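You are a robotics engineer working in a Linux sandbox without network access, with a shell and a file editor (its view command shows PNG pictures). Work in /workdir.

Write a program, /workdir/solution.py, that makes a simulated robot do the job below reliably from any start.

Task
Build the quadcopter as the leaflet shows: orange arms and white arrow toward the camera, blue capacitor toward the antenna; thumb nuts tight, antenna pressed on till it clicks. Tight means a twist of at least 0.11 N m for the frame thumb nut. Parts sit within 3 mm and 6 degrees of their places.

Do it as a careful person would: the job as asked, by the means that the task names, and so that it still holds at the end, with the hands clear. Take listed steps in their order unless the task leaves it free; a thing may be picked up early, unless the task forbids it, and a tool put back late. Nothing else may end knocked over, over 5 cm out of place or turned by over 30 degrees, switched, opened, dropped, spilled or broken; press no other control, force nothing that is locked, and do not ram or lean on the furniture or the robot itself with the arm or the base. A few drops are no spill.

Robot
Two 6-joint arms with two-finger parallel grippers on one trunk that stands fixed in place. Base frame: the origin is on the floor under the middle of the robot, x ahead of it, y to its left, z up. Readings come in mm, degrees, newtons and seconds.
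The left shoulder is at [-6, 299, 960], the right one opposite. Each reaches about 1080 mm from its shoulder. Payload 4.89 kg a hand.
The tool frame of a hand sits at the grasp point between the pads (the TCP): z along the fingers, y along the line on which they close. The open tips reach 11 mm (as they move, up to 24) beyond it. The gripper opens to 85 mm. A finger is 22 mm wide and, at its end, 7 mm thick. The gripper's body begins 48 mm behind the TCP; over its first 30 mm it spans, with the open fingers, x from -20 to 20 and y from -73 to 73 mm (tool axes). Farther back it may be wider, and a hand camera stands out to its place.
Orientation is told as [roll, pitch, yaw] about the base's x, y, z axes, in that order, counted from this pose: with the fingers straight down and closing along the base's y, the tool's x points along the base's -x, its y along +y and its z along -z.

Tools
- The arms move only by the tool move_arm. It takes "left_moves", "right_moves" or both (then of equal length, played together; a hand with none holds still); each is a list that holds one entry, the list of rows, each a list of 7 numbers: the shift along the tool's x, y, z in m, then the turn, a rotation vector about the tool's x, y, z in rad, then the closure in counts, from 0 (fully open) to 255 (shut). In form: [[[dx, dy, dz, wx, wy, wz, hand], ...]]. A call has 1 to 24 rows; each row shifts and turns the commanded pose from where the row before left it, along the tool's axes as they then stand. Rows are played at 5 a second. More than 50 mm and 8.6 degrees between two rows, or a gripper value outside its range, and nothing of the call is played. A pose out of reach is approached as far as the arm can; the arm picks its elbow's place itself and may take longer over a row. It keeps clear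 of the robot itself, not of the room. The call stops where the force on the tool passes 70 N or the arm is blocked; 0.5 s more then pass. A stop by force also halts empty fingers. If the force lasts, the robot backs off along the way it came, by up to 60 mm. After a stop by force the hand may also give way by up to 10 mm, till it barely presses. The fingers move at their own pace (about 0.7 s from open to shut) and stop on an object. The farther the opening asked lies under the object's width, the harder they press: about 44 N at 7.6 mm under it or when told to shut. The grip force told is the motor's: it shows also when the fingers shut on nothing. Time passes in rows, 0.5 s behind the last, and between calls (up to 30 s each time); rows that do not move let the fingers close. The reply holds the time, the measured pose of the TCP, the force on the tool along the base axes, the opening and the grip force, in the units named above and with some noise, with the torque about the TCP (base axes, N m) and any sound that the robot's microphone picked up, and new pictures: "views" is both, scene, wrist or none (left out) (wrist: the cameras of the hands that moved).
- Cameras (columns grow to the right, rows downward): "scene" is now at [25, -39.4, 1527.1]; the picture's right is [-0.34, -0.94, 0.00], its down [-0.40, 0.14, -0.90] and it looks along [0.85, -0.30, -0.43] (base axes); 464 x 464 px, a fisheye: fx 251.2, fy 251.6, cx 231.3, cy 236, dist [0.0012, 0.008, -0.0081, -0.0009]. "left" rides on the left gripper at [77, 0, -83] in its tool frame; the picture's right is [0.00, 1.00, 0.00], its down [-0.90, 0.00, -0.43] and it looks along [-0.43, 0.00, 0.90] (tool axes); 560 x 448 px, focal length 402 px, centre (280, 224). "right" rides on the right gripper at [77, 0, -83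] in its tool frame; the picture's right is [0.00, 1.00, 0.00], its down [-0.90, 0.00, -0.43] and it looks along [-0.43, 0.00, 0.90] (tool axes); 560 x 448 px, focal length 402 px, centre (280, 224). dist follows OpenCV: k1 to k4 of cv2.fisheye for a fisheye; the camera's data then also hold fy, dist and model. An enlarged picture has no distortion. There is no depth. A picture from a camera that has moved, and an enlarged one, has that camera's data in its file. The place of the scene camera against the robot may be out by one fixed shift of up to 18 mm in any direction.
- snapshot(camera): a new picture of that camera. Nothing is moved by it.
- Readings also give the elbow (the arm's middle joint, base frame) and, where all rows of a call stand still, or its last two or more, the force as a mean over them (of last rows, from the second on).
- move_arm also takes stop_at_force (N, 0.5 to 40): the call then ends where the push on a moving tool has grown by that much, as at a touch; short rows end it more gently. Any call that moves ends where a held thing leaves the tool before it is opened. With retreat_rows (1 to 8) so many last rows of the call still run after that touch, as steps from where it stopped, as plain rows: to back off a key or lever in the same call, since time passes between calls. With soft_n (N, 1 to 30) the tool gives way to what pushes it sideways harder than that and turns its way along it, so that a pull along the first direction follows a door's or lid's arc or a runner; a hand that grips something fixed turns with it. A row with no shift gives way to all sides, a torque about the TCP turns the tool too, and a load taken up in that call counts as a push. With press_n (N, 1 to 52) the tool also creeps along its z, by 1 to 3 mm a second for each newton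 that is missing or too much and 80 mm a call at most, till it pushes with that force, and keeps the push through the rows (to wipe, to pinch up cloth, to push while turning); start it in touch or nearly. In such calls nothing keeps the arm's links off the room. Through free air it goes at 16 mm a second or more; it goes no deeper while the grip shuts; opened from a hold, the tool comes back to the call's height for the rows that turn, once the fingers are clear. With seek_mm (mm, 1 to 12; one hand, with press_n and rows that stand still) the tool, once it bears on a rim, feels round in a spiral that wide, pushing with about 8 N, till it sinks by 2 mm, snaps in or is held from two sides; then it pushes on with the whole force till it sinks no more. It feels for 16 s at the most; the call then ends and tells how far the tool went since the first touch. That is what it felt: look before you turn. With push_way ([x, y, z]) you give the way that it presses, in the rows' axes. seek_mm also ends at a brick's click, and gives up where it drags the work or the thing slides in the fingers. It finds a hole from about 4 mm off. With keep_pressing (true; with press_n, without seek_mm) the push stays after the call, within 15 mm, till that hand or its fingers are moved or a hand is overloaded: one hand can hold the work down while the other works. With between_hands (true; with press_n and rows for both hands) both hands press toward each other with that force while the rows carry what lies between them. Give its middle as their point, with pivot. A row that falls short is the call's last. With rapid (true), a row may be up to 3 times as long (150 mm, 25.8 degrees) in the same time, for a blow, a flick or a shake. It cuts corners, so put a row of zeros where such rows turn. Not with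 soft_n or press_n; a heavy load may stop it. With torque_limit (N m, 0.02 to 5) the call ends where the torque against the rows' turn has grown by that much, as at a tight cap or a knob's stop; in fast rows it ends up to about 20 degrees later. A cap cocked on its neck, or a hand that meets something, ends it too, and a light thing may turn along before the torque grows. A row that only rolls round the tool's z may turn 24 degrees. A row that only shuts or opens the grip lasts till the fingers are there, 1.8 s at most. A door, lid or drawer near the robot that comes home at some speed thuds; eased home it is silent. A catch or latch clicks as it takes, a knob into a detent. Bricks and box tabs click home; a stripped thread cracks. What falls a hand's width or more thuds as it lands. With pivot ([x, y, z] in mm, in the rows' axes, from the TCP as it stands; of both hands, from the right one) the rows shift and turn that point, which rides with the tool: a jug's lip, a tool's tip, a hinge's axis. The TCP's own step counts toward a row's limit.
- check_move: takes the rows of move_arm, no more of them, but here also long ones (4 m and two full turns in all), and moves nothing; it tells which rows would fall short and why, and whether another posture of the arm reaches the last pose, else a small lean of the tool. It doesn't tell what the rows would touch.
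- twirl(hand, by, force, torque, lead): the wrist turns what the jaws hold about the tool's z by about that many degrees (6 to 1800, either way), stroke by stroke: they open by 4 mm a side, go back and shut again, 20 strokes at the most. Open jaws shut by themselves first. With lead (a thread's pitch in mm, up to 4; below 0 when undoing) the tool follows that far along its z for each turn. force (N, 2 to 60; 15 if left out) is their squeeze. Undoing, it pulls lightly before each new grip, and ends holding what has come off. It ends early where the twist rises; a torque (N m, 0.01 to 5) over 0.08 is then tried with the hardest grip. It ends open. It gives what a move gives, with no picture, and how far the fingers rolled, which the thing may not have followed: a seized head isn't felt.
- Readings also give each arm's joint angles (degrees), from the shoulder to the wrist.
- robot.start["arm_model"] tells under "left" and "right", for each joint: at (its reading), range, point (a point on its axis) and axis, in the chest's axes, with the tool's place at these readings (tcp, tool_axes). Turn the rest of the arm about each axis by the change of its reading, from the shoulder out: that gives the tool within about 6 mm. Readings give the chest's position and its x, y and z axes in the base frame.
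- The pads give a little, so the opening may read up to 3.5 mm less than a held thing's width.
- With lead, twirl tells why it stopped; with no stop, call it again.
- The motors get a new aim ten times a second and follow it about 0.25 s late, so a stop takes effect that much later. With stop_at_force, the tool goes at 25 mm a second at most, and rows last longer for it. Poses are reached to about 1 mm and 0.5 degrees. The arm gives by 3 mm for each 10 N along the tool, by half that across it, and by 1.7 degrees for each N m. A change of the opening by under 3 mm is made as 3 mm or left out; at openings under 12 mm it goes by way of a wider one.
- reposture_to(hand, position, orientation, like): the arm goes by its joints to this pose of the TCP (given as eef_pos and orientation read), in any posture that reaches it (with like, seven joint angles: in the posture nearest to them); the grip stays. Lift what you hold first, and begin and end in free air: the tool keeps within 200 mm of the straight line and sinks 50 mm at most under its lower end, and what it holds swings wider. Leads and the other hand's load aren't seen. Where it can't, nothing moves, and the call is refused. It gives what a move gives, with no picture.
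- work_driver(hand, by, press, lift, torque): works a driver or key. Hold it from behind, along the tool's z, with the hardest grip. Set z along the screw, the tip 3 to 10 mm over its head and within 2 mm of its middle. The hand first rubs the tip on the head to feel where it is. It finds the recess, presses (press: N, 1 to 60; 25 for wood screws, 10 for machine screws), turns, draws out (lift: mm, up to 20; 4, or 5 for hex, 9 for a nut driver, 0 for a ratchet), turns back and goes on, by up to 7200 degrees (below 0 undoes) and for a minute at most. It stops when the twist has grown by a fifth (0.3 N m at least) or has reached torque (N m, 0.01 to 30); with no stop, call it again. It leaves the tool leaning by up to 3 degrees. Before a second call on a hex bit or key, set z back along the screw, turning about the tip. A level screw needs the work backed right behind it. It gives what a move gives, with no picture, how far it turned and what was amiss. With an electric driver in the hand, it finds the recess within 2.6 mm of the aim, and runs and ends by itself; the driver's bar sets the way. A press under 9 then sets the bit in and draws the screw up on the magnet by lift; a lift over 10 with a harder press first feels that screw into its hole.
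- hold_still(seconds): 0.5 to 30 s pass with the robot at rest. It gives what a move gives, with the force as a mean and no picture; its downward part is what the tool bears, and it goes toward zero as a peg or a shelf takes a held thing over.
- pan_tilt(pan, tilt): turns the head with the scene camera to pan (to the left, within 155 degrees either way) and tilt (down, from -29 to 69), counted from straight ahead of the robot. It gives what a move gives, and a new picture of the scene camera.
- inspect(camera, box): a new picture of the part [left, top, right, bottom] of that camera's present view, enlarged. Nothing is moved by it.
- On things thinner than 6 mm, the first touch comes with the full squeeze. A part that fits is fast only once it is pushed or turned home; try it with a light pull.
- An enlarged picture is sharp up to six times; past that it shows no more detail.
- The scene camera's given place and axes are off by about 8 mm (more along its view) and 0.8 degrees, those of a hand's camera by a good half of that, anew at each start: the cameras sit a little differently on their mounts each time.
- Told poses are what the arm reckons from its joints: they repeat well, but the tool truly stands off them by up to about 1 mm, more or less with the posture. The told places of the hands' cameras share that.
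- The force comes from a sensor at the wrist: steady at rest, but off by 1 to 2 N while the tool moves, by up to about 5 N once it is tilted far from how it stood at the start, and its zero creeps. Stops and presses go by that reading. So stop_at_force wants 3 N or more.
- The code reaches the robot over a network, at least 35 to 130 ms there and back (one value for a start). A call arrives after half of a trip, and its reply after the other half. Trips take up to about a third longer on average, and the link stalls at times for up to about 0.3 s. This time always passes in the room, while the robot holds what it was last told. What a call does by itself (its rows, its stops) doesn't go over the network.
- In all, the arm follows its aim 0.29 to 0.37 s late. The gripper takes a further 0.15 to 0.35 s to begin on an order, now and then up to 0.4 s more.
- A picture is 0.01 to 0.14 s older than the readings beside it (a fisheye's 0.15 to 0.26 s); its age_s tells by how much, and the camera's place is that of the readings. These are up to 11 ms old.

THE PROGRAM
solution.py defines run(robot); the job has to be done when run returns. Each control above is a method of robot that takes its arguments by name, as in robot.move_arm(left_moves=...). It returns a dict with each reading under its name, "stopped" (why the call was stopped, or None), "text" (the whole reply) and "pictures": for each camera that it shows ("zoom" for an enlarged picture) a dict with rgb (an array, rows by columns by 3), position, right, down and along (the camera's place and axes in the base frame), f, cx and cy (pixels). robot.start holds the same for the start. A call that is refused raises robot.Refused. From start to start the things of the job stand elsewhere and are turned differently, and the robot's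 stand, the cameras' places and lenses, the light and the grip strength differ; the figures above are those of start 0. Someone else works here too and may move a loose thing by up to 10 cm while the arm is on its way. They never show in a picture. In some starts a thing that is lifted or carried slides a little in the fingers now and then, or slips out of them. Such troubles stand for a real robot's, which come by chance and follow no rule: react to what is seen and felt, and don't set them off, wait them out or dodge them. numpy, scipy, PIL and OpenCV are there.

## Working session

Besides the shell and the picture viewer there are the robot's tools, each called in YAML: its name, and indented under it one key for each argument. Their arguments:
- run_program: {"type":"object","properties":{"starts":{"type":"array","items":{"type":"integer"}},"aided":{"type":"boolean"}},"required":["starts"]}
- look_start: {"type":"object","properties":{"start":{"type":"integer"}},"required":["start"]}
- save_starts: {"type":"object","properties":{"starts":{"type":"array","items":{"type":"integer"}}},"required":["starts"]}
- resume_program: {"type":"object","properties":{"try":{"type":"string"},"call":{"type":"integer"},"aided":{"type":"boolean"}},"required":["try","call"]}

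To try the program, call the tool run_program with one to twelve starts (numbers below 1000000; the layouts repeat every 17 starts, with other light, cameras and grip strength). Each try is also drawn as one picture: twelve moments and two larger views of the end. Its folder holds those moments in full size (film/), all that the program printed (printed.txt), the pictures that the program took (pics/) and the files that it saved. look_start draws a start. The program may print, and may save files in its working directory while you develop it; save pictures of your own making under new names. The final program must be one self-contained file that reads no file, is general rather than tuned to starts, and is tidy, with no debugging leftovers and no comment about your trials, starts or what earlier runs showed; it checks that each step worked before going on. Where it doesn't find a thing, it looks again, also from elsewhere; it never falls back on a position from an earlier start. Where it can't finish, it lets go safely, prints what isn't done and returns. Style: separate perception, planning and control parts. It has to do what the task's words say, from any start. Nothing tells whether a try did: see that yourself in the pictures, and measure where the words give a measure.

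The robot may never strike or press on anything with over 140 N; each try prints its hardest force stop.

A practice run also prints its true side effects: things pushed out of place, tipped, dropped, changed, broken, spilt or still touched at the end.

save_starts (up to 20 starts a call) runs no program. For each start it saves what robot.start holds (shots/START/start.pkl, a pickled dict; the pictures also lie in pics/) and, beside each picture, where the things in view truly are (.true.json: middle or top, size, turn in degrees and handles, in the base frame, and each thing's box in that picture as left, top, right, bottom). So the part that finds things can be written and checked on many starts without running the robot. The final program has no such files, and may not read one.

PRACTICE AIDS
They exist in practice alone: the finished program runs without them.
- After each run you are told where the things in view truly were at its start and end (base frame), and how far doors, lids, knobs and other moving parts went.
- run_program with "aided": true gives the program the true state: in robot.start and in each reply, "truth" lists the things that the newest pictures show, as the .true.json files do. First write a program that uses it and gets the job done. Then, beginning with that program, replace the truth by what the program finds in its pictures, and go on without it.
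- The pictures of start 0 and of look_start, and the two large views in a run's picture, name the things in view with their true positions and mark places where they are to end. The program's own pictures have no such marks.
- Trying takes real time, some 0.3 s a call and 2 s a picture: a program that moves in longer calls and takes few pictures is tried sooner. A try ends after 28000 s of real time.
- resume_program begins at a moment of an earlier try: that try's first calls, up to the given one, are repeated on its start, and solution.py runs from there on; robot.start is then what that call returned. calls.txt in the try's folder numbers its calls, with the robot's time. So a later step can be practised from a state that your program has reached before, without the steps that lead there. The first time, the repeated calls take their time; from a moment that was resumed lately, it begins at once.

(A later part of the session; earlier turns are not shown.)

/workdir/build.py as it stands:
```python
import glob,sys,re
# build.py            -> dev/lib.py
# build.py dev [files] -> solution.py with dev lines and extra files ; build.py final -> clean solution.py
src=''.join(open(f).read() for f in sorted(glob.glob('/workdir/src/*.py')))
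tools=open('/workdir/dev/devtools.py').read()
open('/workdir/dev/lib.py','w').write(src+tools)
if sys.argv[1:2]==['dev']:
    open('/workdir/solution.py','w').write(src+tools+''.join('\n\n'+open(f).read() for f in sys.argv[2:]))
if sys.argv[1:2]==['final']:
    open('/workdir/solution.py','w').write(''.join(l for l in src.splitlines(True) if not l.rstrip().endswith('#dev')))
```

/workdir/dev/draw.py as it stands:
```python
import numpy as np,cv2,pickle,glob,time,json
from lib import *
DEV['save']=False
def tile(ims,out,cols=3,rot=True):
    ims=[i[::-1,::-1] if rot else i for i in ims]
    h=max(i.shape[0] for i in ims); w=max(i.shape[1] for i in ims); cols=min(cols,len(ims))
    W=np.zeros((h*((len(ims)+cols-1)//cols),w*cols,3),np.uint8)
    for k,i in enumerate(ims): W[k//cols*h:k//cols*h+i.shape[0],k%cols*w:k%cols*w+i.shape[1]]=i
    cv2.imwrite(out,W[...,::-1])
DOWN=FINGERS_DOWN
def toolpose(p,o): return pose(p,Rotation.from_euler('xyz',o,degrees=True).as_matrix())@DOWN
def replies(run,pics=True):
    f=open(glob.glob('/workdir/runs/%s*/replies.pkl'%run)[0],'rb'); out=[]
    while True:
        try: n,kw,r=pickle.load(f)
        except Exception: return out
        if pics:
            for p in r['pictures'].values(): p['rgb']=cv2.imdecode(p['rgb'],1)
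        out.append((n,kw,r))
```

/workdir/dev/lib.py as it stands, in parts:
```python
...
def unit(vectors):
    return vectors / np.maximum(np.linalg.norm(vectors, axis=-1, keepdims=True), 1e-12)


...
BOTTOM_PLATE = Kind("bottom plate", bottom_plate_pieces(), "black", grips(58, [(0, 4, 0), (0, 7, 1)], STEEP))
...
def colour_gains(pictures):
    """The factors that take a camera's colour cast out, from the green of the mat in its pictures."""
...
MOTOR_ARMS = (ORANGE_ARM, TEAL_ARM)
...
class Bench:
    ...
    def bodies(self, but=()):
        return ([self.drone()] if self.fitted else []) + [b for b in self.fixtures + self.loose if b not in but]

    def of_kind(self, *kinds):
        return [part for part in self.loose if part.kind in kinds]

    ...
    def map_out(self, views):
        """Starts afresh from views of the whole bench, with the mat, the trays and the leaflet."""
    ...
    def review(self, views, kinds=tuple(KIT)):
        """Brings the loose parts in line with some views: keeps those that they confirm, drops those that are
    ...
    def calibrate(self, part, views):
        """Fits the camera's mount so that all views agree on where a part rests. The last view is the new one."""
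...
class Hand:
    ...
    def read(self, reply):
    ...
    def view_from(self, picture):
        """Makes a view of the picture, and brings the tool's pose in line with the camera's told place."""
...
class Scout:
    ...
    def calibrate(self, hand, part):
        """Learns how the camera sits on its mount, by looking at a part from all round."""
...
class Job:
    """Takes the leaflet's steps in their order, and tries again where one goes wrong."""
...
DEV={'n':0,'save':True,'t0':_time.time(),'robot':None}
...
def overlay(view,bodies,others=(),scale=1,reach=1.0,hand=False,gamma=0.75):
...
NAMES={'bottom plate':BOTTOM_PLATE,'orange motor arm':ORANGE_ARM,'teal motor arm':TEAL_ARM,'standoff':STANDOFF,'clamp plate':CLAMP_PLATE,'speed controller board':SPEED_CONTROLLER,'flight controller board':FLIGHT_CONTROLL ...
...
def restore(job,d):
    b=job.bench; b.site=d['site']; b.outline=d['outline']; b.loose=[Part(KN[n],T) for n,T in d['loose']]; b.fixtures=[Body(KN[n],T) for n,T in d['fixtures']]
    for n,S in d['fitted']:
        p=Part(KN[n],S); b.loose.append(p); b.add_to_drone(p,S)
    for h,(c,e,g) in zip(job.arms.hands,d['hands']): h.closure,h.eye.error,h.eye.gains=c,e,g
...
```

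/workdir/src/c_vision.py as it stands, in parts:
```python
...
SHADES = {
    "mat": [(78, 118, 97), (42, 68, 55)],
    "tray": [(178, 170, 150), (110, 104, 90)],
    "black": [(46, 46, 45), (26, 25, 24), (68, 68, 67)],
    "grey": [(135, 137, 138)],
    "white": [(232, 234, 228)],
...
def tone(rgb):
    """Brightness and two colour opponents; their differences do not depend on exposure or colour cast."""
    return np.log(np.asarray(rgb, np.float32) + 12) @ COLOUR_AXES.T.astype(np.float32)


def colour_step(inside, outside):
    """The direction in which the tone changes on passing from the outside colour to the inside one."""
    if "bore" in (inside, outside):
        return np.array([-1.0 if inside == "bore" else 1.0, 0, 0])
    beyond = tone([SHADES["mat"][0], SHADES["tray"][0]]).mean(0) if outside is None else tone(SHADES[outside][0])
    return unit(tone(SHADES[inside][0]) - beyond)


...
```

View /workdir/pics/b.png

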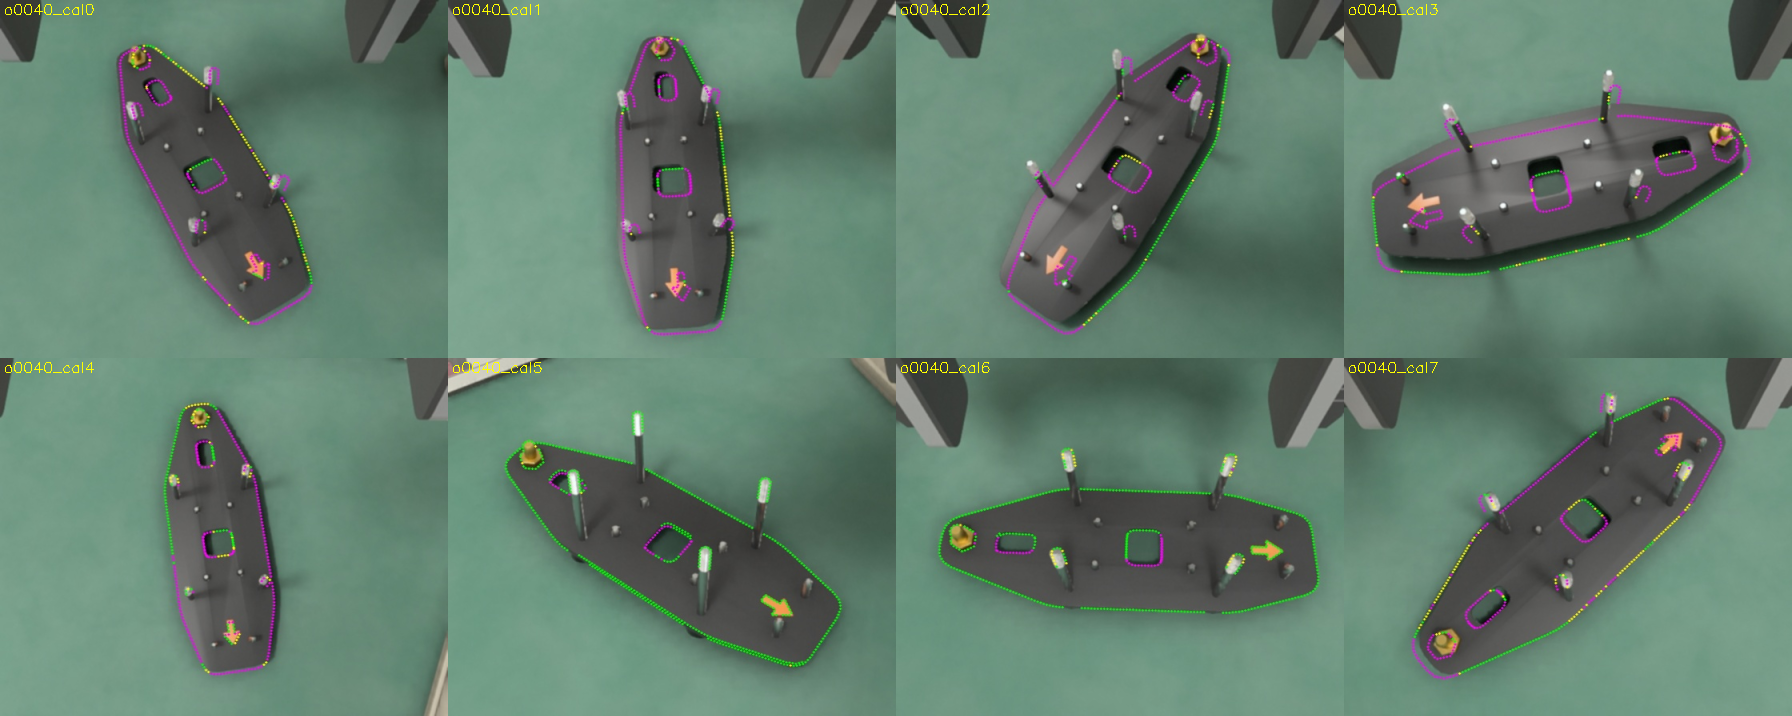

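```bash
cd /workdir && python3 - <<'E'
def sub(f,a,b):
    s=open(f).read(); assert s.count(a)==1,(f,a); open(f,'w').write(s.replace(a,b))
sub('/workdir/src/c_vision.py','''    """The direction in which the tone changes on passing from the outside colour to the inside one."""''','''    """The direction in which the tone changes on passing from the outside colour (the mat, if there is none) to
    the inside one. Brightness counts for little, since shadows and gloss change it too."""''')
sub('/workdir/src/c_vision.py','''    beyond = tone([SHADES["mat"][0], SHADES["tray"][0]]).mean(0) if outside is None else tone(SHADES[outside][0])
    return unit(tone(SHADES[inside][0]) - beyond)
''','''    return unit((tone(SHADES[inside][0]) - tone(SHADES[outside or "mat"][0])) * (0.15, 1, 1))
''')
E
python3 build.py; cat > dev/rp.py <<'E'
from draw import *
import sys,lib
class Fake:
    class Refused(Exception): pass
    def __init__(s,start): s.start=start; s.n=0
class Rec:
    """recorded run: views by call number"""
    def __init__(s,run,upto=10**9):
        s.dir=glob.glob('/workdir/runs/%s'%run)[0]; f=open(s.dir+'/replies.pkl','rb'); s.R=[]
        while len(s.R)<=upto:
            try: s.R.append(pickle.load(f))
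            except Exception: break
        s.robot=Fake(s.R[0][2]); s.job=Job(s.robot); s.b=s.job.bench; s.H={h.side:h for h in s.job.arms.hands}; s.meta={}; s.truths={}
        for n,(name,kw,r) in enumerate(s.R):
            if 'left_eef_pos' in r: last=r
            if name in('snapshot','inspect'): s.meta[n]=(kw['camera'],name,last)
            for t in r.get('truth') or []: s.truths.setdefault((t['name'],tuple(t['centre'])),t)
    def view(s,n):
        side,name,last=s.meta[n]; h=s.H[side]; h.read(last); p=dict(s.R[n][2]['pictures']['zoom' if name=='inspect' else side]); p['rgb']=cv2.imdecode(p['rgb'],1); s.robot.n=n
        v=h.view_from(p); v.side=side; v.kind=name; return v
    def views(s,a,b,side=None,kind=None): return [s.view(n) for n,m in s.meta.items() if a<=n<=b and side in(None,m[0]) and kind in(None,m[1])]
    def gains(s):
        vs=s.views(0,24)
        for h in s.H.values(): h.eye.gains=colour_gains([v.raw for v in vs if v.eye is h.eye])
        return vs
    def state(s,tag): restore(s.job,pickle.load(open(s.dir+'/state_%s.pkl'%tag,'rb')))
    def true(s,kind,near):
        c=[t for t in s.truths.values() if NAMES.get(t['name']) is kind]
        return min(c,key=lambda t:np.linalg.norm(np.array(t['centre'])-near)) if c else None
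E
cat > dev/t23.py <<'E'
from rp import *
for run in sys.argv[1:]:
    r=Rec(run,57); vs=r.gains(); b=r.b; DEV['quiet']=True; b.map_out(vs); b.review(vs,(*MOTOR_ARMS,BOTTOM_PLATE)); DEV['quiet']=False
    arms=b.of_kind(*MOTOR_ARMS); middle=np.mean([p.centre for p in arms],axis=0)-(40,0,0)
    for side,part in (('right',b.of_kind(BOTTOM_PLATE)[0]),('left',min(arms,key=lambda p:np.linalg.norm(p.centre-middle)))):
        V=r.views(25,57,side,'inspect')
        for k in range(len(V)): b.calibrate(part,V[:k+1])
        if V: tile([overlay(v,[part],b.bodies(but=[part])) for v in V],'/tmp/%s_%s.png'%(run,side),4); print(DEV['swell'],r.true(part.kind,part.centre),part.centre)
E
(python3 dev/t23.py 018_start7 018_start1 > /tmp/a.txt 2>&1 & python3 dev/t23.py 018_start9 018_start6 > /tmp/b.txt 2>&1; wait); cat /tmp/a.txt /tmp/b.txt | cut -c1-200
```

```text
#0    calibrate 1 0.00 (787.50 -188.78 739.98 y-151.63 l0.03) 0.89 [-0.06 1.61 -13.51 | 0.56 0.13 0.06]
#0    calibrate 2 2.01 (787.42 -193.01 739.99 y-151.72 l0.04) 0.87 [-3.93 1.33 -13.55 | 0.51 0.04 0.14]
#0    calibrate 3 0.00 (787.24 -193.35 739.82 y-150.82 l0.02) 0.88 [-5.67 0.31 -13.19 | 0.36 0.42 -0.71]
#0    calibrate 4 0.62 (787.12 -193.12 739.79 y-150.43 l0.21) 0.87 [-5.64 1.75 -13.11 | 0.68 0.50 -1.10]
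#0    calibrate 5 0.93 (787.03 -193.07 740.06 y-151.44 l0.11) 0.85 [-3.59 0.62 -13.49 | 0.44 -0.02 -0.18]
#0    calibrate 6 0.83 (787.17 -193.06 738.92 y-151.39 l0.13) 0.87 [-3.66 -0.33 -12.42 | 0.30 -0.02 -0.24]
#0    calibrate 7 0.00 (787.13 -193.01 738.98 y-151.42 l0.11) 0.89 [-3.66 -0.08 -12.54 | 0.34 -0.01 -0.20]
#0    calibrate 8 0.63 (787.14 -193.05 738.83 y-151.44 l0.07) 0.89 [-3.77 -0.10 -12.40 | 0.35 0.00 -0.17]
[0.14426596] {'name': 'bottom plate', 'centre': [794.0, -189.0, 767.0], 'size': [171.0, 58.0, 55.0], 'yaw': -152.0, 'tilt': 0, 'foot_top_z': [740.0, 795.0]} [ 793.68374789 -189.45394073  766.32603991]
#0    calibrate 1 0.00 (923.00 -282.97 739.99 y168.46 l0.01) 0.93 [-0.13 0.60 -8.01 | -0.25 0.24 0.11]
#0    calibrate 2 1.46 (919.82 -281.05 740.00 y168.53 l0.02) 0.93 [1.58 -2.33 -9.38 | -0.26 0.29 0.04]
#0    calibrate 3 0.68 (920.30 -281.17 740.00 y169.66 l0.05) 0.92 [-0.50 -1.61 -9.16 | -0.21 0.76 -0.98]
#0    calibrate 4 0.00 (920.07 -280.98 739.81 y169.06 l0.04) 0.90 [0.79 -1.34 -9.23 | -0.10 0.50 -0.46]
#0    calibrate 5 0.70 (920.11 -281.09 739.82 y169.25 l0.15) 0.89 [0.90 -2.62 -9.06 | -0.39 0.46 -0.67]
#0    calibrate 6 0.87 (920.12 -281.09 740.03 y169.17 l0.12) 0.90 [0.91 -2.54 -9.24 | -0.39 0.45 -0.57]
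#0    calibrate 7 0.00 (920.04 -281.09 740.14 y169.01 l0.12) 0.91 [1.13 -2.59 -9.35 | -0.40 0.41 -0.42]
#0    calibrate 8 0.00 (920.00 -281.10 739.98 y168.99 l0.13) 0.91 [1.12 -2.63 -9.22 | -0.39 0.41 -0.40]
[0.13595301] {'name': 'bottom plate', 'centre': [928.0, -282.0, 767.0], 'size': [171.0, 58.0, 55.0], 'yaw': 169.0, 'tilt': 0, 'foot_top_z': [740.0, 795.0]} [ 927.29522812 -282.46033073  767.49109132]
#0    calibrate 1 0.00 (887.27 36.40 753.98 y-87.18 l1.00) 0.97 [0.00 0.53 -3.40 | 0.34 -0.24 -0.15]
#0    calibrate 2 1.63 (888.64 41.27 753.94 y-87.08 l0.57) 0.96 [2.15 2.35 -2.48 | 0.50 0.40 -0.03]
#0    calibrate 3 0.62 (887.58 41.06 754.41 y-86.14 l0.36) 0.91 [0.60 1.29 -3.17 | 0.25 0.75 -0.72]
#0    calibrate 4 0.00 (887.56 40.83 754.34 y-86.25 l0.42) 0.90 [1.40 0.19 -3.11 | 0.02 0.53 -0.66]
#0    calibrate 5 0.69 (887.52 40.87 754.44 y-86.17 l0.36) 0.91 [0.75 0.11 -3.16 | -0.01 0.69 -0.70]
#0    calibrate 6 0.00 (888.28 40.91 755.93 y-87.16 l0.15) 0.91 [1.31 0.99 -4.51 | 0.10 0.51 0.40]
#0    calibrate 7 0.71 (888.52 40.90 755.87 y-87.34 l0.13) 0.89 [1.05 0.90 -4.13 | 0.08 0.56 0.55]
#0    calibrate 8 0.66 (888.58 40.92 755.98 y-87.51 l0.20) 0.87 [1.13 0.79 -3.97 | 0.07 0.55 0.75]
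[-0.2893217] {'name': 'teal motor arm', 'centre': [891.0, -8.0, 769.0], 'size': [140.0, 28.0, 49.0], 'yaw': -87.0, 'tilt': 0, 'foot_top_z': [744.0, 793.0]} [890.75157942  -9.56995471 769.3217265 ]
#0    calibrate 1 0.00 (817.95 -259.24 740.00 y-29.12 l0.01) 0.90 [0.00 -0.24 0.28 | -0.33 0.03 0.01]
#0    calibrate 2 0.00 (818.27 -258.54 740.00 y-29.14 l0.02) 0.88 [0.73 0.09 0.70 | -0.33 0.03 0.03]
#0    calibrate 3 0.91 (818.35 -259.12 739.84 y-28.13 l0.05) 0.83 [-1.58 -0.19 0.92 | -0.34 0.44 -0.89]
#0    calibrate 4 0.00 (818.04 -259.03 739.63 y-28.71 l0.07) 0.84 [-0.32 -0.09 1.12 | -0.26 0.17 -0.36]
#0    calibrate 5 0.00 (818.03 -259.05 739.61 y-28.77 l0.07) 0.86 [-0.23 -0.22 1.15 | -0.29 0.15 -0.30]
#0    calibrate 6 0.00 (817.96 -259.04 739.08 y-28.71 l0.11) 0.85 [-0.36 -0.48 1.64 | -0.30 0.19 -0.32]
#0    calibrate 7 0.69 (817.91 -259.24 738.92 y-28.82 l0.13) 0.86 [-0.09 -1.05 1.74 | -0.37 0.11 -0.22]
#0    calibrate 8 0.00 (817.93 -259.20 739.10 y-28.90 l0.13) 0.86 [-0.11 -0.83 1.57 | -0.35 0.12 -0.13]
[0.18387322] {'name': 'bottom plate', 'centre': [811.0, -256.0, 767.0], 'size': [171.0, 58.0, 55.0], 'yaw': -29.0, 'tilt': 0, 'foot_top_z': [740.0, 795.0]} [ 811.4743801  -255.6085389   766.61565651]
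#0    calibrate 1 0.00 (800.86 -173.85 740.01 y106.48 l0.02) 0.80 [0.19 -0.35 2.81 | -0.27 -0.32 -0.16]
#0    calibrate 2 0.90 (803.16 -175.23 740.00 y106.53 l0.03) 0.78 [-1.36 1.33 3.77 | -0.37 -0.27 -0.22]
#0    calibrate 3 0.62 (802.67 -175.21 739.91 y107.38 l0.03) 0.80 [-2.64 0.99 3.80 | -0.36 0.10 -0.99]
#0    calibrate 4 0.66 (802.80 -175.31 739.98 y107.44 l0.05) 0.80 [-2.87 1.05 3.80 | -0.38 0.12 -1.01]
#0    calibrate 5 0.65 (802.81 -175.35 740.01 y106.79 l0.04) 0.80 [-1.52 1.34 3.68 | -0.29 -0.24 -0.44]
#0    calibrate 6 1.06 (802.70 -175.29 738.45 y106.87 l0.05) 0.81 [-1.66 0.22 5.10 | -0.41 -0.18 -0.51]
#0    calibrate 7 0.00 (802.76 -175.27 738.46 y106.83 l0.07) 0.83 [-1.87 0.26 5.10 | -0.41 -0.14 -0.44]
#0    calibrate 8 0.92 (802.78 -175.34 738.33 y106.81 l0.07) 0.84 [-1.83 0.18 5.22 | -0.42 -0.16 -0.42]
[0.23212802] {'name': 'bottom plate', 'centre': [806.0, -183.0, 767.0], 'size': [171.0, 58.0, 55.0], 'yaw': 107.0, 'tilt': 0, 'foot_top_z': [740.0, 795.0]} [ 804.93717458 -182.50414909  765.81923357]
#0    calibrate 1 0.00 (796.86 142.71 754.43 y-90.71 l0.75) 0.85 [0.13 0.57 -5.46 | -0.15 -0.27 -0.13]
#0    calibrate 2 2.94 (793.03 148.11 754.97 y-90.53 l0.01) 0.83 [3.03 -0.76 -6.85 | 0.34 0.32 0.01]
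#0    calibrate 3 0.00 (792.31 148.02 755.03 y-90.01 l0.03) 0.78 [3.44 -1.29 -7.38 | 0.27 0.22 -0.47]
#0    calibrate 4 0.66 (792.17 147.79 754.99 y-89.86 l0.02) 0.79 [3.56 -2.06 -7.39 | 0.10 0.15 -0.64]
#0    calibrate 5 0.92 (792.21 147.81 754.57 y-90.01 l0.21) 0.81 [4.40 -0.86 -7.36 | 0.43 -0.04 -0.56]
#0    calibrate 6 0.63 (792.06 147.82 755.10 y-89.86 l0.11) 0.83 [4.62 -0.46 -8.14 | 0.49 -0.09 -0.67]
#0    calibrate 7 0.68 (792.39 147.78 755.04 y-90.13 l0.14) 0.84 [4.36 -0.54 -7.74 | 0.46 -0.05 -0.43]
#0    calibrate 8 0.90 (792.40 147.70 754.90 y-90.10 l0.19) 0.85 [4.36 -0.56 -7.38 | 0.46 -0.06 -0.48]
[-0.33085167] {'name': 'teal motor arm', 'centre': [793.0, 97.0, 769.0], 'size': [140.0, 28.0, 49.0], 'yaw': -90.0, 'tilt': 0, 'foot_top_z': [744.0, 793.0]} [792.29454342  97.24259445 768.55226684]
```

```bash
cd /workdir && ls && ls src dev && wc -l src/* && cat build.py && cat src/a_geometry.py
```

```text
build.py
dev
pics
runs
shots
show_truth.py
solution.py
src
start0
dev:
all17.py
ba0.py
cal0.pkl
cal0b.pkl
cal0c.pkl
devtools.py
dimfit.py
draw.py
explore_lib.py
left0.pkl
lib.py
look.py
m.py
mont.py
off.py
par.sh
right0.pkl
rp.py
shades.pkl
st.py
state_in.py
sv.py
t1.py
t10.py
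t11.py
t12.py
t13.py
t14.py
t15.py
t16.py
t17.py
t18.py
t19.py
t2.py
t20.py
t21.py
t22.py
t23.py
t3.py
t4.py
t5.py
t6.py
t7.py
t8.py
t9.py
x1.py
x2.py
x3.py
x4.py
x5.py
x6.py

src:
a_geometry.py
b_shapes.py
bb_kinds.py
c_vision.py
cc_finding.py
ce_fixtures.py
d_bench.py
e_kinematics.py
f_planning.py
g_control.py
h_looking.py
i_handling.py
j_job.py
   124 src/a_geometry.py
   267 src/b_shapes.py
   152 src/bb_kinds.py
   282 src/c_vision.py
   180 src/cc_finding.py
    60 src/ce_fixtures.py
   254 src/d_bench.py
    67 src/e_kinematics.py
   279 src/f_planning.py
   193 src/g_control.py
   113 src/h_looking.py
   196 src/i_handling.py
   116 src/j_job.py
  2283 total
import glob,sys,re
# build.py            -> dev/lib.py
# build.py dev [files] -> solution.py with dev lines and extra files ; build.py final -> clean solution.py
src=''.join(open(f).read() for f in sorted(glob.glob('/workdir/src/*.py')))
tools=open('/workdir/dev/devtools.py').read()
open('/workdir/dev/lib.py','w').write(src+tools)
if sys.argv[1:2]==['dev']:
    open('/workdir/solution.py','w').write(src+tools+''.join('\n\n'+open(f).read() for f in sys.argv[2:]))
if sys.argv[1:2]==['final']:
    open('/workdir/solution.py','w').write(''.join(l for l in src.splitlines(True) if not l.rstrip().endswith('#dev')))
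"""Builds the quadcopter of the leaflet with a two-armed robot.

The right hand does all the fitting; the left hand passes over the parts that the right cannot reach.
Lengths are in mm, angles in degrees, poses are 4 x 4 matrices in the robot's base frame.

Sections: geometry, shapes of the parts, perception, planning, control, the job.
"""
import itertools
from collections import Counter
from dataclasses import dataclass, field
from functools import cached_property, lru_cache

import cv2
import numpy as np
from scipy import ndimage
from scipy.linalg import block_diag
from scipy.spatial import ConvexHull
from scipy.spatial.transform import Rotation


class Trouble(Exception):
    """A step did not go as planned; it may be tried again."""


class Impasse(Exception):
    """The job cannot be taken any further."""


# ======================================================================================================
# Geometry
# ======================================================================================================

UP = np.array([0.0, 0.0, 1.0])
FINGERS_DOWN = np.diag([-1.0, 1.0, -1.0, 1.0])


def pose(position=(0, 0, 0), rotation=None):
    result = np.eye(4)
    result[:3, 3] = position
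    if rotation is not None:
        result[:3, :3] = rotation
    return result


def shift(x=0.0, y=0.0, z=0.0):
    return pose((x, y, z))


def raised(frame, height):
    return shift(z=height) @ frame


def turn(axis, degrees):
    """A turn about the axis named 'x', 'y' or 'z'."""
    i, j = {"x": (1, 2), "y": (2, 0), "z": (0, 1)}[axis]
    cos, sin = np.cos(np.radians(degrees)), np.sin(np.radians(degrees))
    result = np.eye(4)
    result[i, i], result[i, j], result[j, i], result[j, j] = cos, -sin, sin, cos
    return result


def spun(frame, point, degrees):
    """The frame, turned about the upright line through one of its points."""
    pivot = shift(*place(frame, point))
    return pivot @ turn("z", degrees) @ inverse(pivot) @ frame


def from_vector(radians):
    return Rotation.from_rotvec(radians).as_matrix()


def to_vector(rotation):
    return Rotation.from_matrix(rotation[:3, :3]).as_rotvec()


def inverse(frame):
    return pose(-frame[:3, :3].T @ frame[:3, 3], frame[:3, :3].T)


def place(frame, points):
    """Points given in a frame, expressed in that frame's parent."""
    return np.asarray(points, float) @ frame[:3, :3].T + frame[:3, 3]


def place_all(frames, points):
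    return points @ frames[:, :3, :3].transpose(0, 2, 1) + frames[:, None, :3, 3]


def unit(vectors):
    return vectors / np.maximum(np.linalg.norm(vectors, axis=-1, keepdims=True), 1e-12)


def heading(frame):
    return np.degrees(np.arctan2(frame[..., 1, 0], frame[..., 0, 0]))


def lean(frame):
    """The angle between the frame's z axis and straight up."""
    return np.degrees(np.arccos(np.clip(frame[2, 2], -1, 1)))


def distance(a, b):
    return float(np.linalg.norm(a[:3, 3] - b[:3, 3]))


def angle_between(a, b):
    return float(np.degrees(np.linalg.norm(to_vector(a[:3, :3].T @ b[:3, :3]))))


def blend(a, b, share):
    """The pose that lies this share of the way from a to b."""
    rotation = a[:3, :3] @ from_vector(share * to_vector(a[:3, :3].T @ b[:3, :3]))
    return pose(a[:3, 3] + share * (b[:3, 3] - a[:3, 3]), rotation)


def aligning(source, target):
    """The smallest rotation that takes one direction to another."""
    axis = np.cross(source, target)
    return from_vector(unit(axis) * np.arctan2(np.linalg.norm(axis), source @ target))


def levelled(frame):
    """The frame, tipped by the least that sets its z axis straight up."""
    return pose(frame[:3, 3], aligning(frame[:3, 2], UP) @ frame[:3, :3])
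```

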